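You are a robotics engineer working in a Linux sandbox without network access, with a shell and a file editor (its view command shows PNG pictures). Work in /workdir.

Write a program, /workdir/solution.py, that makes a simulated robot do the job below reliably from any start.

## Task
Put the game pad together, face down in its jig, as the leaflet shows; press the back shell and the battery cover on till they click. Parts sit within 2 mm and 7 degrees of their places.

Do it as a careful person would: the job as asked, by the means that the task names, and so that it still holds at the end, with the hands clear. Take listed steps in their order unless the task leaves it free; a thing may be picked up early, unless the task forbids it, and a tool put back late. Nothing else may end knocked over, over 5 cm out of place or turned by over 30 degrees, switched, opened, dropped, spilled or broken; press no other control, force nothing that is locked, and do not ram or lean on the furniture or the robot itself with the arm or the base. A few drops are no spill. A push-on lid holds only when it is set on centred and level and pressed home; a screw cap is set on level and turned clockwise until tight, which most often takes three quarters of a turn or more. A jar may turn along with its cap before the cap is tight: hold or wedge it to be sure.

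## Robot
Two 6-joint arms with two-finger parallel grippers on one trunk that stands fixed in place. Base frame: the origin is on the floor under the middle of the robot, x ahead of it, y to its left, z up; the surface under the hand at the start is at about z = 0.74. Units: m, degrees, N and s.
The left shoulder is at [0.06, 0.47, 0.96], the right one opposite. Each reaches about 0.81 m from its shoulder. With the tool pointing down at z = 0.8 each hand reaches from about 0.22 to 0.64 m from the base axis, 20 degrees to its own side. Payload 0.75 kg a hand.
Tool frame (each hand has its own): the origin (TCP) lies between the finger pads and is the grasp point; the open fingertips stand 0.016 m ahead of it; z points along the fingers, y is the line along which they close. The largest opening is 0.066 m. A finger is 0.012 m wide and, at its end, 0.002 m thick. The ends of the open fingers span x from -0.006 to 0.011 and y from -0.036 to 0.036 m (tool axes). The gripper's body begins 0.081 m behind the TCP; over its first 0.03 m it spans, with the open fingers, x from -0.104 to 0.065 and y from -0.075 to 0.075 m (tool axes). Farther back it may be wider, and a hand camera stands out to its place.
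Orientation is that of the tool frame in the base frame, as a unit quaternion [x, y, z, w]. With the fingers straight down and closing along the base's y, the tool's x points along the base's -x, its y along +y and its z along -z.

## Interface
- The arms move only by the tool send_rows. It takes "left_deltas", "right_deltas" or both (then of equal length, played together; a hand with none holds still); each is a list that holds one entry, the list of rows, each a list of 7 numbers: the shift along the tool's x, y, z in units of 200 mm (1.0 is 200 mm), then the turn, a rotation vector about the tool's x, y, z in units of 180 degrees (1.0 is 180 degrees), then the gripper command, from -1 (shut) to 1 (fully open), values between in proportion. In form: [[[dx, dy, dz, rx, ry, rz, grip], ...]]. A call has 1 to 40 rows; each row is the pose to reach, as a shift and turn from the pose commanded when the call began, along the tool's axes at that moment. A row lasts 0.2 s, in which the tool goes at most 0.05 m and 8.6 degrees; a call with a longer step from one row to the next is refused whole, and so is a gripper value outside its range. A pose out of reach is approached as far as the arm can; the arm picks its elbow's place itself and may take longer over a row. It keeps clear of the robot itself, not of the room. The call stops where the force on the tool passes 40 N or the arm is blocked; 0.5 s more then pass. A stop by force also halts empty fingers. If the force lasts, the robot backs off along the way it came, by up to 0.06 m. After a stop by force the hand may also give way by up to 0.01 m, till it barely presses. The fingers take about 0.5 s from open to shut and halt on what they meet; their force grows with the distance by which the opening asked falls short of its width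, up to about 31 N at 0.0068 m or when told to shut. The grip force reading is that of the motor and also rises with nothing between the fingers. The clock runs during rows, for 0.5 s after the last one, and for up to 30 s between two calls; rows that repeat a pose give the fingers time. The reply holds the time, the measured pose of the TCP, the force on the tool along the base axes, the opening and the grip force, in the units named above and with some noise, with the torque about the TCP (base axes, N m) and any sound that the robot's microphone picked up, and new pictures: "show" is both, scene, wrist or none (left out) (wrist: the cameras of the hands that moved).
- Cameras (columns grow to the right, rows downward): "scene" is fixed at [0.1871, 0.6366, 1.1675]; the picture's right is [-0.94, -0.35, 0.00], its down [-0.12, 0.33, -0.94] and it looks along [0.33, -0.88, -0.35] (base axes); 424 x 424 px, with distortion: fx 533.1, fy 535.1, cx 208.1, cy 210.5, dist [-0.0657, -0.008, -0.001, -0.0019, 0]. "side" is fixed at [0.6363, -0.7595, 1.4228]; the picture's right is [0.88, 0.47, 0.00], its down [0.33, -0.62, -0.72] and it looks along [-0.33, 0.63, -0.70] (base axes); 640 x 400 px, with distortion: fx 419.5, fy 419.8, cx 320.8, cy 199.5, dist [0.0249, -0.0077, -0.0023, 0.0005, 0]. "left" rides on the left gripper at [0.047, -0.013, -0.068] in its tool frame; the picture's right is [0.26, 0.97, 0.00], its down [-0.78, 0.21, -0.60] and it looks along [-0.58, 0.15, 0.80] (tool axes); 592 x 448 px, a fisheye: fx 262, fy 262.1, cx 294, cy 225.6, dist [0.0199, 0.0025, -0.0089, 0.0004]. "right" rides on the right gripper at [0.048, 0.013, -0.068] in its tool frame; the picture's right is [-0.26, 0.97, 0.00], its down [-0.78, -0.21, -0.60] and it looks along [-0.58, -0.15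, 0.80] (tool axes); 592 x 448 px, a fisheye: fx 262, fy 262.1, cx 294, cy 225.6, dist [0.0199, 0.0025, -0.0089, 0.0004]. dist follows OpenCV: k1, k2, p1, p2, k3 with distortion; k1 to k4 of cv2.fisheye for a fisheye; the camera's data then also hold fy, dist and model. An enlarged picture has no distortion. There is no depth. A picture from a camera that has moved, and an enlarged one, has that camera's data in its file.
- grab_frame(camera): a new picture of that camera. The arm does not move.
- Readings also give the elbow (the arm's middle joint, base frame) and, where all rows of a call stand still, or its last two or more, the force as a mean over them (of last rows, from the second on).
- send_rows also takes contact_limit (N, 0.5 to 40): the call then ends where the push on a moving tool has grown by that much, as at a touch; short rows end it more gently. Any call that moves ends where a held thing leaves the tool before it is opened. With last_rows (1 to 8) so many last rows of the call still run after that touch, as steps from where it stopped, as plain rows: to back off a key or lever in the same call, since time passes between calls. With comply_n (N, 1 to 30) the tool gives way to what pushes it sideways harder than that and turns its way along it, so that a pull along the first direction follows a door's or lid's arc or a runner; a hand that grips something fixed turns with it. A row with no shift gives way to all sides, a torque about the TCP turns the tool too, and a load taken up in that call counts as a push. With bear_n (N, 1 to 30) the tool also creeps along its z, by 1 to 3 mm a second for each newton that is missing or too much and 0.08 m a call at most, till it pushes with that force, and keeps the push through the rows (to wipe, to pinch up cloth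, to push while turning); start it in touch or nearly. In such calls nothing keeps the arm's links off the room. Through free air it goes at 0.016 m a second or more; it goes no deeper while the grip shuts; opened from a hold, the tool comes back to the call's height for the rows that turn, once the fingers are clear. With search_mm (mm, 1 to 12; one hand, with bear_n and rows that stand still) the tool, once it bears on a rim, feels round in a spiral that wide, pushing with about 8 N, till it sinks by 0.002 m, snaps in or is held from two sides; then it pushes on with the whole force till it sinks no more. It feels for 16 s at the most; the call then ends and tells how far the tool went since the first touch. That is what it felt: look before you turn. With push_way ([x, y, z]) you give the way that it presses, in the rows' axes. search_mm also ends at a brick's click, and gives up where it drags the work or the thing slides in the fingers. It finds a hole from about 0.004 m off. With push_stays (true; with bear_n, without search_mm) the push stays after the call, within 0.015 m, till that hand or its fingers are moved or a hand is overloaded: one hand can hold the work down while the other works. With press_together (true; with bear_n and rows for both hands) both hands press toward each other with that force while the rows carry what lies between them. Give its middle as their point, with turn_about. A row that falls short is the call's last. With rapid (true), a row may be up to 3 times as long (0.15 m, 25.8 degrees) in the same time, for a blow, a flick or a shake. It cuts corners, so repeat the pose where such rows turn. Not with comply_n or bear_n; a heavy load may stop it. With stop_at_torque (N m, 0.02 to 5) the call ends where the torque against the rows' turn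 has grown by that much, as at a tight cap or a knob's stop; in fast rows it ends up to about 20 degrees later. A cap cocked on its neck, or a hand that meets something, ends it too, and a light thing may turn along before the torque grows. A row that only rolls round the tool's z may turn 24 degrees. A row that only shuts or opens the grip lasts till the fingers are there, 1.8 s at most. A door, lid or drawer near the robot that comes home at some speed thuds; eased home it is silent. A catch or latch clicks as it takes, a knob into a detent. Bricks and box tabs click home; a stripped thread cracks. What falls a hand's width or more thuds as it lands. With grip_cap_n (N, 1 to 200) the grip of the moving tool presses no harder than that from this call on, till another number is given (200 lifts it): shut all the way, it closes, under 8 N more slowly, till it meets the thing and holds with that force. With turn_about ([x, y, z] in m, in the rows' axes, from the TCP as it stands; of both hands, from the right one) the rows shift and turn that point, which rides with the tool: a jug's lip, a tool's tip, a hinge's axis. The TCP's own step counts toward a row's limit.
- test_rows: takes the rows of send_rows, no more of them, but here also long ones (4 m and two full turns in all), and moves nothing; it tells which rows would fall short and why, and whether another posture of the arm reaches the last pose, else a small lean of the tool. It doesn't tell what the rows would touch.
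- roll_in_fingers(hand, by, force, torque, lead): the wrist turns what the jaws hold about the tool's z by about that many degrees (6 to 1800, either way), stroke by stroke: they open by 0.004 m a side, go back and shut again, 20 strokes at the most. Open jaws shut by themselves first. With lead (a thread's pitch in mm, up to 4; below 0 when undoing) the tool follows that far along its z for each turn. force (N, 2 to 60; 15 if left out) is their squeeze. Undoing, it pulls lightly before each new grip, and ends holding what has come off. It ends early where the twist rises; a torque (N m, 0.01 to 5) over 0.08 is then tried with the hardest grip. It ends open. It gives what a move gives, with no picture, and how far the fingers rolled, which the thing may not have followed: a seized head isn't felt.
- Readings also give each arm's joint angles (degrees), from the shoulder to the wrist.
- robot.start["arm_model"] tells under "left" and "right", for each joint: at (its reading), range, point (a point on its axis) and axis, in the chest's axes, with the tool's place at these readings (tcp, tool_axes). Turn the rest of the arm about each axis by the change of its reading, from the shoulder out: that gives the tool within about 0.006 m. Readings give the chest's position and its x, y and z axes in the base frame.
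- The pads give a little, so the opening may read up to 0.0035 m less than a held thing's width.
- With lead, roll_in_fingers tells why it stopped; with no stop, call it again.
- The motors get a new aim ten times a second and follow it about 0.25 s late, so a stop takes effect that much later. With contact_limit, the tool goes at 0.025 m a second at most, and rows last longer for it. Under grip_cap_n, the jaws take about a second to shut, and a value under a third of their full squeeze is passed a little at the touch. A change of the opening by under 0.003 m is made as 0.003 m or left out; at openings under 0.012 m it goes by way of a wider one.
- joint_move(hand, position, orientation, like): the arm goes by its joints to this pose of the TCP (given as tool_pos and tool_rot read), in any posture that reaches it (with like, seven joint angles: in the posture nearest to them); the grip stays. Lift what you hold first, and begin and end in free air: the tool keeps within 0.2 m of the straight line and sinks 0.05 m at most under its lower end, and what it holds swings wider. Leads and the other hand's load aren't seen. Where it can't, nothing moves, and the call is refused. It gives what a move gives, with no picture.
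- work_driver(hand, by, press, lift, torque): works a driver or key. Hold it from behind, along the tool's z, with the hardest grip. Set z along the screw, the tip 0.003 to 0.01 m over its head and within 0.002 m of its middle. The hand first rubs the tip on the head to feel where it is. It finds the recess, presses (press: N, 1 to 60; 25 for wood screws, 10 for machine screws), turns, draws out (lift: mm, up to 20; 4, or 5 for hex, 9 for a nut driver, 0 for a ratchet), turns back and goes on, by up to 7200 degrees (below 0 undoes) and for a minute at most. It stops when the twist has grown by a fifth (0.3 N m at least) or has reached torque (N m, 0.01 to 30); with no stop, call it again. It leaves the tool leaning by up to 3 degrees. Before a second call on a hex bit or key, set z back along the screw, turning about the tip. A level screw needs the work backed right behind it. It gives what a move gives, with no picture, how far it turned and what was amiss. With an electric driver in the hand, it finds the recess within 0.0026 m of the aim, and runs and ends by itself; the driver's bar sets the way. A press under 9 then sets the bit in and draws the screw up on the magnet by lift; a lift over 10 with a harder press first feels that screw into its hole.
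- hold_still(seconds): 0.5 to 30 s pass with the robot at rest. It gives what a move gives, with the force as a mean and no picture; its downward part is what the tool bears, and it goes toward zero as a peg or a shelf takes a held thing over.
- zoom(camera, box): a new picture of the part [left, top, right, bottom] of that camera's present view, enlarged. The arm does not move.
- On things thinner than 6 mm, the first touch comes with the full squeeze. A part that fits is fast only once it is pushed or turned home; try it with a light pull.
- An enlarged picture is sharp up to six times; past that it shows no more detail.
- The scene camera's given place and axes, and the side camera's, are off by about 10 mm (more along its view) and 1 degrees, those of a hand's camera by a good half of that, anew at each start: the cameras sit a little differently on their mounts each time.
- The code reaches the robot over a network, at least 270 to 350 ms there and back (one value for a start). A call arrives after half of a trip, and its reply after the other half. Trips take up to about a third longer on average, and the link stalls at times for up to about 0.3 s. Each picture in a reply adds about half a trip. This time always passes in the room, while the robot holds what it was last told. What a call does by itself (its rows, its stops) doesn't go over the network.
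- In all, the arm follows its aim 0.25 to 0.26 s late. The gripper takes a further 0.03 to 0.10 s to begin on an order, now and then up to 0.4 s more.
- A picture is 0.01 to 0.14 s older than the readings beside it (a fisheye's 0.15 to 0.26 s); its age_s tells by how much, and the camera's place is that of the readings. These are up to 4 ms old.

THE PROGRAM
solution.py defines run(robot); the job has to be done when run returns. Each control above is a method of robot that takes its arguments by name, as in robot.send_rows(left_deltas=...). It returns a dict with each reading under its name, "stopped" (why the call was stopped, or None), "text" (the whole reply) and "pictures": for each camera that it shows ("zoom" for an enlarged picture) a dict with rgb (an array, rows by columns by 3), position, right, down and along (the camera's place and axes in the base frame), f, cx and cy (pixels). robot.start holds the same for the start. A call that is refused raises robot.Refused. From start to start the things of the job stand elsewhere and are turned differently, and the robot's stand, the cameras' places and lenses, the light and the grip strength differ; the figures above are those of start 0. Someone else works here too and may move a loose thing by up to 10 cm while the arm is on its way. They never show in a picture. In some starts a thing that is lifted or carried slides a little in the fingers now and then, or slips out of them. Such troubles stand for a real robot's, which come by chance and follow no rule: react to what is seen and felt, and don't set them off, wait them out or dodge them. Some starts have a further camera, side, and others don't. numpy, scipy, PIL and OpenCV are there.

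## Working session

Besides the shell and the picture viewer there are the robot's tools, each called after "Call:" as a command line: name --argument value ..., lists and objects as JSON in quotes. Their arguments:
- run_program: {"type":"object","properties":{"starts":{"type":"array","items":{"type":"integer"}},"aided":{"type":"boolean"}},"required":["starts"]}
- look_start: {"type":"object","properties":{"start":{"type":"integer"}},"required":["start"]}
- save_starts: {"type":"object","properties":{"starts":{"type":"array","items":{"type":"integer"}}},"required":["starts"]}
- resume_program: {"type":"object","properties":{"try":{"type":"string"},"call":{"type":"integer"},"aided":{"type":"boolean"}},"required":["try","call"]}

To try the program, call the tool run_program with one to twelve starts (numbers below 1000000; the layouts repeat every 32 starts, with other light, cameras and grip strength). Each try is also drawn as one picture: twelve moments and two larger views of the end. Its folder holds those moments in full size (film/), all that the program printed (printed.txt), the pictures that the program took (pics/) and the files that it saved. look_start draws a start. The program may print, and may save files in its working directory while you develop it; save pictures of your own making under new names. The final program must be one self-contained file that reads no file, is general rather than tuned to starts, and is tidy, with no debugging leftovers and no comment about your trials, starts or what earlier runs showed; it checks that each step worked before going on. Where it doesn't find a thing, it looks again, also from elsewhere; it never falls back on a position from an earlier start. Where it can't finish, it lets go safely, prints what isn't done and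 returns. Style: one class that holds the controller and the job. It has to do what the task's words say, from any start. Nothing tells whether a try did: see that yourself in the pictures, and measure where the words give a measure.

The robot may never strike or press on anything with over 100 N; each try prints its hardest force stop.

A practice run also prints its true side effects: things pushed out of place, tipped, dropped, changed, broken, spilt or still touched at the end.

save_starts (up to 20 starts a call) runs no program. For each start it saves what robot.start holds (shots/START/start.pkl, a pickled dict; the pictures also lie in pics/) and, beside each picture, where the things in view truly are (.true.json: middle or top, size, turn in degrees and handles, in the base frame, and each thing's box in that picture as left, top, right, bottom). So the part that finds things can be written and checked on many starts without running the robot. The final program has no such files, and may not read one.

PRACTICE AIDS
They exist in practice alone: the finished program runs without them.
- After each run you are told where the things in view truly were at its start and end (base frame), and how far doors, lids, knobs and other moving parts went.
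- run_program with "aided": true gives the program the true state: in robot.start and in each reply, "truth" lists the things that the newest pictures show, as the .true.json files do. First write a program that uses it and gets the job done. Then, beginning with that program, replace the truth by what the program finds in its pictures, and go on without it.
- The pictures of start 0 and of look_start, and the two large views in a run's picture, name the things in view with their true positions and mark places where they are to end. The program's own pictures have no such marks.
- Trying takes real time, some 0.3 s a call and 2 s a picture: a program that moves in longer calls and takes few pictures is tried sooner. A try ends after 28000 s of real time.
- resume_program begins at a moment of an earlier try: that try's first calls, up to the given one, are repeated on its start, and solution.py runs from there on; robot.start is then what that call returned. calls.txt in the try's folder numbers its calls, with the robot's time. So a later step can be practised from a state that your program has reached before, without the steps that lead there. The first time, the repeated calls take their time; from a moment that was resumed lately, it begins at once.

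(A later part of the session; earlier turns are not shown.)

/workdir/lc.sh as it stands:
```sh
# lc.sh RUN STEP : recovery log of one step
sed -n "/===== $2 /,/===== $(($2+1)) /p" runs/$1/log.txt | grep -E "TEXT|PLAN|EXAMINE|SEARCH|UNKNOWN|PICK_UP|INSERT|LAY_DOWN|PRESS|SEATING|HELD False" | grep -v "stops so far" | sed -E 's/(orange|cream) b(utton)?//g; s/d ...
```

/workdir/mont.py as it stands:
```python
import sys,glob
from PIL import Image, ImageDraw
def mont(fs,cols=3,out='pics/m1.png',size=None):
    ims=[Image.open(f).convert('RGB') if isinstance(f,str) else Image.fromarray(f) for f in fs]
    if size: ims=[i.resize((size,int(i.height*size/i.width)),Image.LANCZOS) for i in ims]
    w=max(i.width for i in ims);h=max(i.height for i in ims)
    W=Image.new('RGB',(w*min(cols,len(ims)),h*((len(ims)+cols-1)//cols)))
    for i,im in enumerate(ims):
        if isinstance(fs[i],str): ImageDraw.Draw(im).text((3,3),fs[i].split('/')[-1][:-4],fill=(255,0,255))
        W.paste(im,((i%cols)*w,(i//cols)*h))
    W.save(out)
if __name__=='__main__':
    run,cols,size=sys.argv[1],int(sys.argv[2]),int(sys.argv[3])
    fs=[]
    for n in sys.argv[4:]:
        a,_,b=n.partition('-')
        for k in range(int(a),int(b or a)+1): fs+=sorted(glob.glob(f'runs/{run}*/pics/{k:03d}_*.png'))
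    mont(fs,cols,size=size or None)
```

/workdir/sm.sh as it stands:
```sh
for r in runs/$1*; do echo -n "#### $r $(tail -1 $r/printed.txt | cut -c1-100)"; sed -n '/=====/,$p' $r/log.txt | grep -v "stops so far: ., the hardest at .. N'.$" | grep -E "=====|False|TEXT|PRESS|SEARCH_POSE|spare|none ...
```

Call:
run_program --starts '[240,272,256,257,258,260,262,264,266,269,270,274]'

```text
start 240: the program ran to its end; ended at 524 s after 211 calls; force stops 0; side effects: none; picture: runs/055_start240/film.png
truly, at the start (base frame, m): orange pad button middle [0.404, -0.115, 0.746], turned 150.0 degrees; cream pad button middle [0.402, -0.319, 0.746], turned -113.0 degrees; cream pad button middle [0.457, -0.123, 0.746], turned 173.0 degrees; orange pad button middle [0.641, -0.308, 0.746], turned -73.0 degrees; direction key middle [0.374, 0.064, 0.746], turned 73.0 degrees; start key strip middle [0.636, 0.089, 0.745], turned 120.0 degrees; contact rubber middle [0.501, 0.224, 0.756], turned -97.0 degrees; contact rubber middle [0.492, 0.148, 0.756], turned -97.0 degrees; pad circuit board middle [0.557, 0.178, 0.758], turned -97.0 degrees; battery pack middle [0.44, 0.026, 0.744], turned 58.0 degrees; back shell middle [0.521, -0.271, 0.749], turned 178.0 degrees; battery cover middle [0.381, -0.238, 0.746], turned 28.0 degrees; polish bottle middle [0.35, -0.432, 0.776], turned -95.0 degrees; alcohol bottle middle [0.425, -0.432, 0.783], turned -80.0 degrees; swab tube middle [0.505, -0.431, 0.783], turned -85.0 degrees; front shell middle [0.525, -0.05, 0.759], turned -90.0 degrees
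truly, at the end (base frame, m): orange pad button middle [0.525, -0.08, 0.753], turned 77.0 degrees; cream pad button middle [0.525, -0.104, 0.753], turned -14.0 degrees; cream pad button middle [0.537, -0.092, 0.753], turned -106.0 degrees; orange pad button middle [0.513, -0.092, 0.753], turned -59.0 degrees; direction key middle [0.525, -0.008, 0.753], turned 90.0 degrees; start key strip middle [0.519, -0.05, 0.753], turned 89.0 degrees; contact rubber middle [0.501, 0.224, 0.756], turned -97.0 degrees; contact rubber middle [0.492, 0.148, 0.756], turned -97.0 degrees; pad circuit board middle [0.557, 0.178, 0.758], turned -97.0 degrees; battery pack middle [0.44, 0.026, 0.744], turned 58.0 degrees; back shell middle [0.521, -0.271, 0.749], turned 178.0 degrees; battery cover middle [0.381, -0.238, 0.746], turned 28.0 degrees; polish bottle middle [0.35, -0.432, 0.776], turned -95.0 degrees; alcohol bottle middle [0.425, -0.432, 0.783], turned -80.0 degrees; yellow lead middle [0.422, 0.431, 0.743]; swab tube middle [0.505, -0.431, 0.783], turned -85.0 degrees
force 24
done 514.5

start 272: the program ran to its end; ended at 502 s after 197 calls; force stops 0; side effects: none; picture: runs/055_start272/film.png
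truly, at the start (base frame, m): orange pad button middle [0.404, -0.115, 0.746], turned 150.0 degrees; cream pad button middle [0.402, -0.319, 0.746], turned -113.0 degrees; cream pad button middle [0.457, -0.123, 0.746], turned 173.0 degrees; orange pad button middle [0.641, -0.308, 0.746], turned -73.0 degrees; direction key middle [0.374, 0.064, 0.746], turned 73.0 degrees; start key strip middle [0.636, 0.089, 0.745], turned 120.0 degrees; contact rubber middle [0.501, 0.224, 0.756], turned -97.0 degrees; contact rubber middle [0.492, 0.148, 0.756], turned -97.0 degrees; pad circuit board middle [0.557, 0.178, 0.758], turned -97.0 degrees; battery pack middle [0.44, 0.026, 0.744], turned 58.0 degrees; back shell middle [0.521, -0.271, 0.749], turned 178.0 degrees; battery cover middle [0.381, -0.238, 0.746], turned 28.0 degrees; front shell middle [0.525, -0.05, 0.759], turned -90.0 degrees; ribbed rest middle [0.528, 0.182, 0.747], turned -97.0 degrees; polish bottle middle [0.35, -0.432, 0.776], turned -95.0 degrees; alcohol bottle middle [0.425, -0.432, 0.783], turned -80.0 degrees
truly, at the end (base frame, m): orange pad button middle [0.525, -0.08, 0.753], turned 77.0 degrees; cream pad button middle [0.537, -0.092, 0.753], turned 11.0 degrees; cream pad button middle [0.525, -0.104, 0.753], turned -168.0 degrees; orange pad button middle [0.513, -0.091, 0.753], turned -13.0 degrees; direction key middle [0.525, -0.008, 0.753], turned 91.0 degrees; start key strip middle [0.519, -0.05, 0.753], turned 90.0 degrees; contact rubber middle [0.501, 0.224, 0.756], turned -97.0 degrees; contact rubber middle [0.492, 0.148, 0.756], turned -97.0 degrees; pad circuit board middle [0.557, 0.178, 0.758], turned -97.0 degrees; battery pack middle [0.44, 0.026, 0.744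], turned 58.0 degrees; back shell middle [0.521, -0.271, 0.749], turned 178.0 degrees; battery cover middle [0.381, -0.238, 0.746], turned 28.0 degrees; polish bottle middle [0.35, -0.432, 0.776], turned -95.0 degrees; alcohol bottle middle [0.425, -0.432, 0.783], turned -80.0 degrees; yellow lead middle [0.422, 0.431, 0.743]; swab tube middle [0.505, -0.431, 0.783], turned -85.0 degrees
force 24
done 493.8

start 256: the program ran to its end; ended at 475 s after 191 calls; force stops 0; side effects: none; picture: runs/055_start256/film.png
truly, at the start (base frame, m): orange pad button middle [0.443, -0.268, 0.746], turned 130.0 degrees; cream pad button middle [0.396, -0.19, 0.746], turned 77.0 degrees; cream pad button middle [0.342, -0.079, 0.746], turned -178.0 degrees; orange pad button middle [0.392, -0.101, 0.746], turned 5.0 degrees; direction key middle [0.445, -0.337, 0.746], turned -120.0 degrees; start key strip middle [0.298, 0.009, 0.745], turned 23.0 degrees; contact rubber middle [0.492, 0.122, 0.756], turned -117.0 degrees; contact rubber middle [0.457, 0.054, 0.756], turned -117.0 degrees; pad circuit board middle [0.529, 0.06, 0.758], turned -117.0 degrees; battery pack middle [0.362, -0.416, 0.744], turned 24.0 degrees; back shell middle [0.558, -0.349, 0.749], turned 78.0 degrees; battery cover middle [0.345, -0.277, 0.746], turned -60.0 degrees; ribbed rest middle [0.502, 0.074, 0.747], turned -117.0 degrees; front shell middle [0.475, -0.15, 0.759], turned -90.0 degrees; alcohol bottle middle [0.375, -0.532, 0.783], turned -80.0 degrees; swab tube middle [0.455, -0.531, 0.783], turned -85.0 degrees
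truly, at the end (base frame, m): orange pad button middle [0.463, -0.192, 0.753], turned 179.0 degrees; cream pad button middle [0.475, -0.204, 0.753], turned 107.0 degrees; cream pad button middle [0.487, -0.192, 0.753], turned 90.0 degrees; orange pad button middle [0.475, -0.18, 0.753], turned -25.0 degrees; direction key middle [0.475, -0.108, 0.753], turned -91.0 degrees; start key strip middle [0.469, -0.15, 0.753], turned -90.0 degrees; contact rubber middle [0.492, 0.122, 0.756], turned -117.0 degrees; contact rubber middle [0.457, 0.054, 0.756], turned -117.0 degrees; pad circuit board middle [0.529, 0.06, 0.758], turned -117.0 degrees; battery pack middle [0.362, -0.416, 0.744], turned 24.0 degrees; back shell middle [0.558, -0.349, 0.749], turned 78.0 degrees; battery cover middle [0.345, -0.277, 0.746], turned -60.0 degrees; yellow lead middle [0.372, 0.331, 0.743]; polish bottle middle [0.3, -0.532, 0.776], turned -95.0 degrees; alcohol bottle middle [0.375, -0.532, 0.783], turned -80.0 degrees; swab tube middle [0.455, -0.531, 0.783], turned -85.0 degrees
force 14
done 465.7

start 257: the program ran to its end; ended at 357 s after 138 calls; force stops 0; side effects: none; picture: runs/055_start257/film.png
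truly, at the start (base frame, m): orange pad button middle [0.426, -0.303, 0.746], turned 79.0 degrees; cream pad button middle [0.382, -0.089, 0.746], turned 119.0 degrees; cream pad button middle [0.407, -0.209, 0.746], turned -23.0 degrees; orange pad button middle [0.683, -0.296, 0.746], turned 16.0 degrees; direction key middle [0.467, 0.002, 0.746], turned -24.0 degrees; start key strip middle [0.579, -0.268, 0.745], turned -152.0 degrees; contact rubber middle [0.532, 0.175, 0.756], turned -83.0 degrees; contact rubber middle [0.541, 0.099, 0.756], turned -83.0 degrees; pad circuit board middle [0.597, 0.144, 0.758], turned -83.0 degrees; battery pack middle [0.487, -0.076, 0.744], turned 93.0 degrees; back shell middle [0.485, -0.207, 0.749], turned 90.0 degrees; battery cover middle [0.587, -0.357, 0.746], turned -32.0 degrees; polish bottle middle [0.4, -0.482, 0.776], turned -95.0 degrees; alcohol bottle middle [0.475, -0.482, 0.783], turned -80.0 degrees; swab tube middle [0.555, -0.481, 0.783], turned -85.0 degrees; front shell middle [0.575, -0.1, 0.759], turned -90.0 degrees
truly, at the end (base frame, m): orange pad button middle [0.575, -0.13, 0.753], turned 0.0 degrees; cream pad button middle [0.382, -0.089, 0.746], turned 119.0 degrees; cream pad button middle [0.407, -0.209, 0.746], turned -23.0 degrees; orange pad button middle [0.683, -0.296, 0.746], turned 16.0 degrees; direction key middle [0.575, -0.058, 0.753], turned 0.0 degrees; start key strip middle [0.569, -0.1, 0.753], turned -90.0 degrees; contact rubber middle [0.532, 0.175, 0.756], turned -83.0 degrees; contact rubber middle [0.541, 0.099, 0.756], turned -83.0 degrees; pad circuit board middle [0.597, 0.144, 0.758], turned -83.0 degrees; battery pack middle [0.487, -0.076, 0.744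], turned 93.0 degrees; back shell middle [0.485, -0.207, 0.749], turned 90.0 degrees; battery cover middle [0.587, -0.357, 0.746], turned -32.0 degrees; front shell middle [0.575, -0.1, 0.759], turned -90.0 degrees; leaflet middle [0.833, -0.143, 0.873], turned -91.0 degrees; yellow lead middle [0.472, 0.381, 0.743]; ribbed rest middle [0.567, 0.141, 0.747], turned -83.0 degrees
force 14
FAILED the orange button cannot be brought into its place 356.7

start 258: the program ran to its end; ended at 663 s after 263 calls; force stops 0; side effects: none; picture: runs/055_start258/film.png
truly, at the start (base frame, m): orange pad button middle [0.359, -0.017, 0.746], turned 171.0 degrees; cream pad button middle [0.395, 0.028, 0.746], turned -18.0 degrees; cream pad button middle [0.289, -0.125, 0.746], turned -164.0 degrees; orange pad button middle [0.397, -0.112, 0.746], turned 178.0 degrees; direction key middle [0.342, -0.08, 0.746], turned 138.0 degrees; start key strip middle [0.602, 0.076, 0.745], turned -114.0 degrees; contact rubber middle [0.468, 0.214, 0.756], turned -84.0 degrees; contact rubber middle [0.477, 0.139, 0.756], turned -84.0 degrees; pad circuit board middle [0.533, 0.183, 0.758], turned -84.0 degrees; battery pack middle [0.363, 0.122, 0.744], turned 73.0 degrees; back shell middle [0.402, -0.248, 0.749], turned 169.0 degrees; battery cover middle [0.587, -0.325, 0.746], turned -16.0 degrees; front shell middle [0.475, -0.05, 0.759], turned -90.0 degrees; ribbed rest middle [0.503, 0.18, 0.747], turned -84.0 degrees; yellow plug middle [0.484, 0.397, 0.746], turned -90.0 degrees; yellow lead middle [0.372, 0.431, 0.743]
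truly, at the end (base frame, m): orange pad button middle [0.463, -0.092, 0.753], turned 139.0 degrees; cream pad button middle [0.487, -0.092, 0.754], turned 13.0 degrees; cream pad button middle [0.475, -0.104, 0.753], turned -151.0 degrees; orange pad button middle [0.475, -0.08, 0.753], turned 149.0 degrees; direction key middle [0.475, -0.008, 0.753], turned 90.0 degrees; start key strip middle [0.469, -0.05, 0.753], turned 89.0 degrees; contact rubber middle [0.468, 0.214, 0.756], turned -84.0 degrees; contact rubber middle [0.477, 0.139, 0.756], turned -84.0 degrees; pad circuit board middle [0.533, 0.183, 0.758], turned -84.0 degrees; battery pack middle [0.363, 0.122, 0.744], turned 73.0 degrees; back shell middle [0.402, -0.248, 0.749], turned 169.0 degrees; battery cover middle [0.587, -0.325, 0.746], turned -16.0 degrees; polish bottle middle [0.3, -0.432, 0.776], turned -95.0 degrees; alcohol bottle middle [0.375, -0.432, 0.783], turned -80.0 degrees; yellow lead middle [0.372, 0.431, 0.743]; swab tube middle [0.455, -0.431, 0.783], turned -85.0 degrees
force 24
done 653.5

start 260: the program ran to its end; ended at 511 s after 195 calls; force stops 0; side effects: none; picture: runs/055_start260/film.png
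truly, at the start (base frame, m): orange pad button middle [0.331, -0.084, 0.746], turned 38.0 degrees; cream pad button middle [0.341, -0.278, 0.746], turned 30.0 degrees; cream pad button middle [0.305, -0.001, 0.746], turned 51.0 degrees; orange pad button middle [0.374, -0.169, 0.746], turned 15.0 degrees; direction key middle [0.358, 0.132, 0.746], turned 106.0 degrees; start key strip middle [0.323, -0.034, 0.745], turned -171.0 degrees; contact rubber middle [0.463, 0.213, 0.756], turned -89.0 degrees; contact rubber middle [0.464, 0.137, 0.756], turned -89.0 degrees; pad circuit board middle [0.525, 0.176, 0.758], turned -89.0 degrees; battery pack middle [0.383, 0.006, 0.744], turned -136.0 degrees; back shell middle [0.471, -0.25, 0.749], turned 97.0 degrees; battery cover middle [0.568, -0.013, 0.746], turned 47.0 degrees; front shell middle [0.475, -0.05, 0.759], turned -90.0 degrees; ribbed rest middle [0.495, 0.175, 0.747], turned -89.0 degrees; alcohol bottle middle [0.375, -0.432, 0.783], turned -80.0 degrees; swab tube middle [0.455, -0.431, 0.783], turned -85.0 degrees
truly, at the end (base frame, m): orange pad button middle [0.475, -0.08, 0.753], turned -3.0 degrees; cream pad button middle [0.487, -0.092, 0.753], turned 15.0 degrees; cream pad button middle [0.475, -0.104, 0.753], turned 4.0 degrees; orange pad button middle [0.463, -0.092, 0.753], turned 42.0 degrees; direction key middle [0.475, -0.008, 0.753], turned 0.0 degrees; start key strip middle [0.469, -0.05, 0.753], turned 90.0 degrees; contact rubber middle [0.463, 0.213, 0.756], turned -89.0 degrees; contact rubber middle [0.464, 0.137, 0.756], turned -89.0 degrees; pad circuit board middle [0.525, 0.176, 0.758], turned -89.0 degrees; battery pack middle [0.383, 0.006, 0.744], turned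 -136.0 degrees; back shell middle [0.471, -0.25, 0.749], turned 97.0 degrees; battery cover middle [0.568, -0.013, 0.746], turned 47.0 degrees; polish bottle middle [0.3, -0.432, 0.776], turned -95.0 degrees; alcohol bottle middle [0.375, -0.432, 0.783], turned -80.0 degrees; yellow lead middle [0.372, 0.431, 0.743]; swab tube middle [0.455, -0.431, 0.783], turned -85.0 degrees
force 24
done 502.4

start 262: the program ran to its end; ended at 549 s after 206 calls; force stops 0; side effects: none; picture: runs/055_start262/film.png
truly, at the start (base frame, m): orange pad button middle [0.355, -0.115, 0.746], turned 148.0 degrees; cream pad button middle [0.376, 0.181, 0.746], turned -37.0 degrees; cream pad button middle [0.292, -0.064, 0.746], turned -71.0 degrees; orange pad button middle [0.291, -0.105, 0.746], turned -25.0 degrees; direction key middle [0.342, 0.044, 0.746], turned 159.0 degrees; start key strip middle [0.444, 0.148, 0.745], turned 91.0 degrees; contact rubber middle [0.516, 0.256, 0.756], turned -88.0 degrees; contact rubber middle [0.52, 0.18, 0.756], turned -88.0 degrees; pad circuit board middle [0.579, 0.22, 0.758], turned -88.0 degrees; battery pack middle [0.573, 0.055, 0.744], turned -10.0 degrees; back shell middle [0.492, -0.276, 0.749], turned 152.0 degrees; battery cover middle [0.403, 0.244, 0.746], turned 131.0 degrees; ribbed rest middle [0.549, 0.219, 0.747], turned -88.0 degrees; front shell middle [0.475, 0.0, 0.759], turned -90.0 degrees; yellow plug middle [0.484, 0.447, 0.746], turned -90.0 degrees; yellow lead middle [0.372, 0.481, 0.743]
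truly, at the end (base frame, m): orange pad button middle [0.463, -0.042, 0.753], turned 163.0 degrees; cream pad button middle [0.475, -0.054, 0.753], turned 26.0 degrees; cream pad button middle [0.487, -0.042, 0.753], turned -100.0 degrees; orange pad button middle [0.475, -0.03, 0.753], turned -102.0 degrees; direction key middle [0.475, 0.042, 0.753], turned 90.0 degrees; start key strip middle [0.469, 0.0, 0.753], turned 90.0 degrees; contact rubber middle [0.516, 0.256, 0.756], turned -88.0 degrees; contact rubber middle [0.52, 0.18, 0.756], turned -88.0 degrees; pad circuit board middle [0.579, 0.22, 0.758], turned -88.0 degrees; battery pack middle [0.573, 0.055, 0.744], turned -10.0 degrees; back shell middle [0.492, -0.276, 0.749], turned 152.0 degrees; battery cover middle [0.403, 0.244, 0.746], turned 131.0 degrees; polish bottle middle [0.3, -0.382, 0.776], turned -95.0 degrees; alcohol bottle middle [0.375, -0.382, 0.783], turned -80.0 degrees; swab tube middle [0.455, -0.381, 0.783], turned -85.0 degrees; yellow lead middle [0.372, 0.481, 0.743]
force 24
done 539.1

start 264: the program ran to its end; ended at 539 s after 210 calls; force stops 0; side effects: none; picture: runs/055_start264/film.png
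truly, at the start (base frame, m): orange pad button middle [0.519, -0.125, 0.746], turned 160.0 degrees; cream pad button middle [0.551, -0.171, 0.746], turned -175.0 degrees; cream pad button middle [0.433, 0.012, 0.746], turned -153.0 degrees; orange pad button middle [0.482, 0.151, 0.746], turned 76.0 degrees; direction key middle [0.444, -0.065, 0.746], turned -105.0 degrees; start key strip middle [0.349, 0.017, 0.745], turned 78.0 degrees; contact rubber middle [0.552, 0.254, 0.756], turned -93.0 degrees; contact rubber middle [0.549, 0.178, 0.756], turned -93.0 degrees; pad circuit board middle [0.611, 0.213, 0.758], turned -93.0 degrees; battery pack middle [0.363, 0.153, 0.744], turned -157.0 degrees; back shell middle [0.616, -0.143, 0.749], turned 91.0 degrees; battery cover middle [0.39, -0.158, 0.746], turned 175.0 degrees; front shell middle [0.525, 0.0, 0.759], turned -90.0 degrees; polish bottle middle [0.35, -0.382, 0.776], turned -95.0 degrees; ribbed rest middle [0.581, 0.214, 0.747], turned -93.0 degrees; alcohol bottle middle [0.425, -0.382, 0.783], turned -80.0 degrees
truly, at the end (base frame, m): orange pad button middle [0.513, -0.042, 0.753], turned 157.0 degrees; cream pad button middle [0.525, -0.054, 0.753], turned -153.0 degrees; cream pad button middle [0.537, -0.042, 0.753], turned -166.0 degrees; orange pad button middle [0.525, -0.03, 0.753], turned 16.0 degrees; direction key middle [0.525, 0.042, 0.753], turned -90.0 degrees; start key strip middle [0.519, 0.0, 0.753], turned 90.0 degrees; contact rubber middle [0.552, 0.254, 0.756], turned -93.0 degrees; contact rubber middle [0.549, 0.178, 0.756], turned -93.0 degrees; pad circuit board middle [0.611, 0.213, 0.758], turned -93.0 degrees; battery pack middle [0.363, 0.153, 0.744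], turned -157.0 degrees; back shell middle [0.616, -0.143, 0.749], turned 91.0 degrees; battery cover middle [0.39, -0.158, 0.746], turned 175.0 degrees; polish bottle middle [0.35, -0.382, 0.776], turned -95.0 degrees; alcohol bottle middle [0.425, -0.382, 0.783], turned -80.0 degrees; swab tube middle [0.505, -0.381, 0.783], turned -85.0 degrees; yellow lead middle [0.422, 0.481, 0.743]
force 24
done 529.2

start 266: the program ran to its end; ended at 518 s after 207 calls; force stops 0; side effects: none; picture: runs/055_start266/film.png
truly, at the start (base frame, m): orange pad button middle [0.333, -0.306, 0.746], turned -36.0 degrees; cream pad button middle [0.605, -0.249, 0.746], turned -89.0 degrees; cream pad button middle [0.391, -0.373, 0.746], turned -147.0 degrees; orange pad button middle [0.386, -0.091, 0.746], turned 171.0 degrees; direction key middle [0.378, -0.046, 0.746], turned -174.0 degrees; start key strip middle [0.388, -0.289, 0.745], turned 98.0 degrees; contact rubber middle [0.514, 0.162, 0.756], turned -89.0 degrees; contact rubber middle [0.516, 0.086, 0.756], turned -89.0 degrees; pad circuit board middle [0.576, 0.125, 0.758], turned -89.0 degrees; battery pack middle [0.305, 0.054, 0.744], turned -28.0 degrees; back shell middle [0.504, -0.269, 0.749], turned -174.0 degrees; battery cover middle [0.381, 0.069, 0.746], turned -35.0 degrees; front shell middle [0.475, -0.1, 0.759], turned -90.0 degrees; alcohol bottle middle [0.375, -0.482, 0.783], turned -80.0 degrees; swab tube middle [0.455, -0.481, 0.783], turned -85.0 degrees; polish bottle middle [0.3, -0.482, 0.776], turned -95.0 degrees
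truly, at the end (base frame, m): orange pad button middle [0.463, -0.142, 0.753], turned -50.0 degrees; cream pad button middle [0.475, -0.154, 0.753], turned -14.0 degrees; cream pad button middle [0.487, -0.142, 0.753], turned -14.0 degrees; orange pad button middle [0.475, -0.13, 0.753], turned 143.0 degrees; direction key middle [0.475, -0.058, 0.753], turned 180.0 degrees; start key strip middle [0.469, -0.1, 0.753], turned 91.0 degrees; contact rubber middle [0.514, 0.162, 0.756], turned -89.0 degrees; contact rubber middle [0.516, 0.086, 0.756], turned -89.0 degrees; pad circuit board middle [0.576, 0.125, 0.758], turned -89.0 degrees; battery pack middle [0.305, 0.054, 0.744], turned -28.0 degrees; back shell middle [0.504, -0.269, 0.749], turned -174.0 degrees; battery cover middle [0.381, 0.069, 0.746], turned -35.0 degrees; yellow lead middle [0.372, 0.381, 0.743]; polish bottle middle [0.3, -0.482, 0.776], turned -95.0 degrees; alcohol bottle middle [0.375, -0.482, 0.783], turned -80.0 degrees; yellow plug middle [0.484, 0.347, 0.746], turned -90.0 degrees
force 24
done 507.9

start 269: the program ran to its end; ended at 509 s after 192 calls; force stops 0; side effects: none; picture: runs/055_start269/film.png
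truly, at the start (base frame, m): orange pad button middle [0.378, -0.192, 0.746], turned -76.0 degrees; cream pad button middle [0.42, -0.102, 0.746], turned -58.0 degrees; cream pad button middle [0.55, -0.13, 0.746], turned 39.0 degrees; orange pad button middle [0.366, -0.227, 0.746], turned 64.0 degrees; direction key middle [0.384, 0.194, 0.746], turned 92.0 degrees; start key strip middle [0.37, 0.06, 0.745], turned -18.0 degrees; contact rubber middle [0.539, 0.24, 0.756], turned -90.0 degrees; contact rubber middle [0.54, 0.164, 0.756], turned -90.0 degrees; pad circuit board middle [0.601, 0.202, 0.758], turned -90.0 degrees; battery pack middle [0.551, -0.189, 0.744], turned -25.0 degrees; back shell middle [0.579, -0.282, 0.749], turned 11.0 degrees; battery cover middle [0.345, -0.058, 0.746], turned 67.0 degrees; polish bottle middle [0.35, -0.382, 0.776], turned -95.0 degrees; alcohol bottle middle [0.425, -0.382, 0.783], turned -80.0 degrees; swab tube middle [0.505, -0.381, 0.783], turned -85.0 degrees; front shell middle [0.525, 0.0, 0.759], turned -90.0 degrees
truly, at the end (base frame, m): orange pad button middle [0.525, -0.03, 0.753], turned -168.0 degrees; cream pad button middle [0.537, -0.042, 0.753], turned 14.0 degrees; cream pad button middle [0.525, -0.053, 0.753], turned 73.0 degrees; orange pad button middle [0.513, -0.042, 0.753], turned 139.0 degrees; direction key middle [0.525, 0.042, 0.753], turned 0.0 degrees; start key strip middle [0.519, 0.0, 0.753], turned 90.0 degrees; contact rubber middle [0.539, 0.24, 0.756], turned -90.0 degrees; contact rubber middle [0.54, 0.164, 0.756], turned -90.0 degrees; pad circuit board middle [0.601, 0.202, 0.758], turned -90.0 degrees; battery pack middle [0.551, -0.189, 0.744], turned -25.0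 degrees; back shell middle [0.579, -0.282, 0.749], turned 11.0 degrees; battery cover middle [0.345, -0.058, 0.746], turned 67.0 degrees; polish bottle middle [0.35, -0.382, 0.776], turned -95.0 degrees; alcohol bottle middle [0.425, -0.382, 0.783], turned -80.0 degrees; swab tube middle [0.505, -0.381, 0.783], turned -85.0 degrees; yellow lead middle [0.422, 0.481, 0.743]
force 14
done 499.7

start 270: the program ran to its end; ended at 481 s after 190 calls; force stops 0; side effects: none; picture: runs/055_start270/film.png
truly, at the start (base frame, m): orange pad button middle [0.398, -0.016, 0.746], turned -64.0 degrees; cream pad button middle [0.372, -0.096, 0.746], turned 138.0 degrees; cream pad button middle [0.386, 0.016, 0.746], turned 94.0 degrees; orange pad button middle [0.297, -0.124, 0.746], turned -133.0 degrees; direction key middle [0.505, 0.386, 0.746], turned 116.0 degrees; start key strip middle [0.299, 0.083, 0.745], turned -178.0 degrees; contact rubber middle [0.489, 0.296, 0.756], turned -90.0 degrees; contact rubber middle [0.489, 0.22, 0.756], turned -90.0 degrees; pad circuit board middle [0.55, 0.258, 0.758], turned -90.0 degrees; battery pack middle [0.391, 0.204, 0.744], turned 69.0 degrees; back shell middle [0.529, -0.127, 0.749], turned 29.0 degrees; battery cover middle [0.392, -0.169, 0.746], turned -88.0 degrees; front shell middle [0.475, 0.05, 0.759], turned -90.0 degrees; alcohol bottle middle [0.375, -0.332, 0.783], turned -80.0 degrees; polish bottle middle [0.3, -0.332, 0.776], turned -95.0 degrees; swab tube middle [0.455, -0.331, 0.783], turned -85.0 degrees
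truly, at the end (base frame, m): orange pad button middle [0.463, 0.008, 0.753], turned -78.0 degrees; cream pad button middle [0.487, 0.008, 0.753], turned 137.0 degrees; cream pad button middle [0.475, -0.004, 0.753], turned 76.0 degrees; orange pad button middle [0.475, 0.02, 0.753], turned -105.0 degrees; direction key middle [0.475, 0.092, 0.753], turned 0.0 degrees; start key strip middle [0.469, 0.05, 0.753], turned -90.0 degrees; contact rubber middle [0.489, 0.296, 0.756], turned -90.0 degrees; contact rubber middle [0.489, 0.22, 0.756], turned -90.0 degrees; pad circuit board middle [0.55, 0.258, 0.758], turned -90.0 degrees; battery pack middle [0.391, 0.204, 0.744], turned 69.0 degrees; back shell middle [0.529, -0.127, 0.749], turned 29.0 degrees; battery cover middle [0.392, -0.169, 0.746], turned -88.0 degrees; polish bottle middle [0.3, -0.332, 0.776], turned -95.0 degrees; alcohol bottle middle [0.375, -0.332, 0.783], turned -80.0 degrees; swab tube middle [0.455, -0.331, 0.783], turned -85.0 degrees; contact spray can middle [0.535, -0.33, 0.792], turned -105.0 degrees
force 14
done 471.5

start 274: the program ran to its end; ended at 468 s after 192 calls; force stops 0; side effects: none; picture: runs/055_start274/film.png
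truly, at the start (base frame, m): orange pad button middle [0.582, -0.133, 0.746], turned -52.0 degrees; cream pad button middle [0.334, -0.251, 0.746], turned 161.0 degrees; cream pad button middle [0.374, -0.039, 0.746], turned -28.0 degrees; orange pad button middle [0.304, -0.274, 0.746], turned 4.0 degrees; direction key middle [0.396, -0.206, 0.746], turned -167.0 degrees; start key strip middle [0.289, -0.087, 0.745], turned 107.0 degrees; contact rubber middle [0.43, 0.142, 0.756], turned -118.0 degrees; contact rubber middle [0.395, 0.075, 0.756], turned -118.0 degrees; pad circuit board middle [0.466, 0.08, 0.758], turned -118.0 degrees; battery pack middle [0.382, -0.138, 0.744], turned 122.0 degrees; back shell middle [0.522, -0.352, 0.749], turned 94.0 degrees; battery cover middle [0.312, -0.163, 0.746], turned 103.0 degrees; ribbed rest middle [0.44, 0.094, 0.747], turned -118.0 degrees; yellow lead middle [0.372, 0.331, 0.743]; yellow plug middle [0.484, 0.297, 0.746], turned -90.0 degrees; front shell middle [0.475, -0.15, 0.759], turned -90.0 degrees
truly, at the end (base frame, m): orange pad button middle [0.463, -0.192, 0.753], turned -3.0 degrees; cream pad button middle [0.487, -0.192, 0.753], turned 86.0 degrees; cream pad button middle [0.475, -0.204, 0.753], turned -103.0 degrees; orange pad button middle [0.475, -0.18, 0.753], turned -25.0 degrees; direction key middle [0.475, -0.108, 0.753], turned -180.0 degrees; start key strip middle [0.469, -0.15, 0.753], turned 91.0 degrees; contact rubber middle [0.43, 0.142, 0.756], turned -118.0 degrees; contact rubber middle [0.395, 0.075, 0.756], turned -118.0 degrees; pad circuit board middle [0.466, 0.08, 0.758], turned -118.0 degrees; battery pack middle [0.382, -0.138, 0.744], turned 122.0 degrees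; back shell middle [0.522, -0.352, 0.749], turned 94.0 degrees; battery cover middle [0.312, -0.163, 0.746], turned 103.0 degrees; yellow lead middle [0.372, 0.331, 0.743]; yellow plug middle [0.484, 0.297, 0.746], turned -90.0 degrees; polish bottle middle [0.3, -0.532, 0.776], turned -95.0 degrees; yellow plug middle [0.49, 0.363, 0.746], turned -90.0 degrees
force 24
done 460.3
```

```bash
cd /workdir; sh lc.sh 055_start257 3 3000; ls runs 2>/dev/null | tail -5; ls
```

```text
 PLAN [678 -299 741 y0 t0] right c5.5 w13 l6.4 tilt30;

055_start266
055_start269
055_start270
055_start272
055_start274
__pycache__
ab.py
btn.pkl
bundle.py
ck.py
cmpv.py
col.py
core.py
dev.py
e1.py
e2.py
e3.py
e4.py
e5.py
e6.py
e7.py
ed.py
fin.py
fm.py
lb.sh
lc.sh
lg.sh
lib0.py
mix.py
mont.py
old
pics
plain.py
prof.pkl
reach.py
reg.py
runs
sab.py
shots
show.py
sm.sh
smoke.py
solution.py
st1.py
start0
str.py
t1.py
t10.py
t11.py
t11b.py
t12.py
t13.py
t14.py
t15.py
t16.py
t17.py
t18.py
t19.py
t2.py
t20.py
t21.py
t22.py
t23.py
t24.py
t25.py
t26.py
t27.py
t28.py
t29.py
t3.py
t30.py
t31.py
t32.py
t33.py
t34.py
t35.py
t36.py
t37.py
t38.py
t39.py
t4.py
t40.py
t41.py
t42.py
t43.py
t44.py
t45.py
t46.py
t47.py
t48.py
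t49.py
t5.py
t50.py
t51.py
t52.py
t6.py
t7.py
t8.py
t9.py
toppled.pkl
tru.py
two.py
```

```bash
cd /workdir; sh sm.sh 055 | sed -E 's/< *[0-9.]+ SEARCH_POSE True[^>]*>/o/g' | cut -c1-700
```

```text
#### runs/055_start240 done 514.5 |dire ps. |star R op. |oran ps. |oran ps. |crea p. |crea ps. |rubb 
#### runs/055_start256 done 465.7 |dire op. |star ps. |oran op. |oran ps. |crea op.pt. |crea ops. |rubb 
#### runs/055_start257 FAILED the orange button cannot be brought into its place 356.7 |dire ps. |star p. |oran psss. |oran 
#### runs/055_start258 done 653.5 |dire opp. |star Rppppp < 277.8 SEARCH_POSE False [354.9 -80.0 743.4 y90.1 t76.2] 0.57 31> < 277.8 EXAMINE False [350.0 -80.0 740.1 y0.0 t0.0]> o ops. |oran ops. |oran ps. |crea ops.pt. |crea p. |rubb 
#### runs/055_start260 done 502.4 |dire ops. |star p. |oran ps. |oran ps. |crea ops. |crea ops. |rubb 
#### runs/055_start262 done 539.1 |dire op. |star p. |oran ps. |oran ps. |crea ps.pt. |crea p. |rubb 
#### runs/055_start264 done 529.2 |dire p. |star p. |oran p. |oran p. |crea ops. |crea opss. |rubb 
#### runs/055_start266 done 507.9 |dire opss. |star ps. |oran op. |oran ps. |crea opss. |crea ps. |rubb 
#### runs/055_start269 done 499.7 |dire p. |star ppps. |oran p. |oran op. |crea ps. |crea ops. |rubb 
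#### runs/055_start270 done 471.5 |dire p. |star ps. |oran p. |oran ps. |crea ps. |crea ops. |rubb 
#### runs/055_start272 done 493.8 |dire op. |star R op. |oran ps. |oran ps. |crea p. |crea ops. |rubb 
#### runs/055_start274 done 460.3 |dire ps. |star p. |oran ops. |oran p. |crea ops.pt. |crea ops. |rubb 
```

```bash
cd /workdir; cat lc.sh; echo; cut -c1-260 runs/055_start257/printed.txt | tail -40; cat ck.py; cat t16.py
```

```text
# lc.sh RUN STEP : recovery log of one step
sed -n "/===== $2 /,/===== $(($2+1)) /p" runs/$1/log.txt | grep -E "TEXT|PLAN|EXAMINE|SEARCH|UNKNOWN|PICK_UP|INSERT|LAY_DOWN|PRESS|SEATING|HELD False" | grep -v "stops so far" | sed -E 's/(orange|cream) b(utton)?//g; s/direction key|directio|start strip|start st|back shell|cover|rubber//g; s/ off \[[^]]*\]//; s/chg \[[^]]*\]//; s/SEARCH_POSE/SP/; s/UNKNOWN_PARTS/UP/; s/EXAMINE/EX/; s/False/F/; s/True/T/; s/([0-9][0-9]|t[0-9]|y-?[0-9]|\[-?[0-9]| -?[1-9])\.[0-9]+/\1/g' | awk '{t=$1;$1=""} {printf "%s;",substr($0,1,95)}' | tr -s ' ' | sed -E 's/( UP;)+/ UP;/g' | cut -c1-${3:-1100}; echo

force 14
FAILED the orange button cannot be brought into its place 356.7
from dev import *
import glob
def load(run,i):
    D=pickle.load(open(glob.glob(f'/workdir/runs/{run}/ck{i}.pkl')[0],'rb'))
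    s=GamePadAssembler(Record(start=D['start'])); s.__dict__.update(D['state'])
    for p in [s.shell,*s.parts,*s.fitted]: p.shape=SHAPES[KINDS[p.kind][0]]
    return s
from dev import *
from mont import mont
import glob
def rest(run):
    D=pickle.load(open(f'/workdir/runs/{run}/dump.pkl','rb'))
    s=GamePadAssembler(Record(start=D['start'])); s.arms=D['arms']; s.shell=D['shell']; s.parts=D['parts']; s.table=D['table']; s.clutter=D['clutter']; s.mat=D.get('mat')
    for v in D['views']: v.arm=s.arms[v.arm=='right']
    return s,Record(**D)
if __name__=='__main__':
    cases=[]
    for r in sorted(glob.glob('runs/034*')):
        r=os.path.basename(r); s,D=rest(r); best={}
        for i,f in enumerate(D.fits):
            if f.name in('button','strip','key') and (f.n not in best or f.r.support>best[f.n][1].r.support) and f.r.tone>0.4: best[f.n]=(i,f)
        for n,(i,f) in best.items():
            L=lean(f.r.pose)
            if L>25 and f.r.match>0.6:
                cases.append((r,i,f,D.views[n],L))

    pickle.dump(cases,open('toppled.pkl','wb'))
    print(len(cases), Counter((c[0][4:],c[2].name,int(round(c[4],-1))) for c in cases))
```

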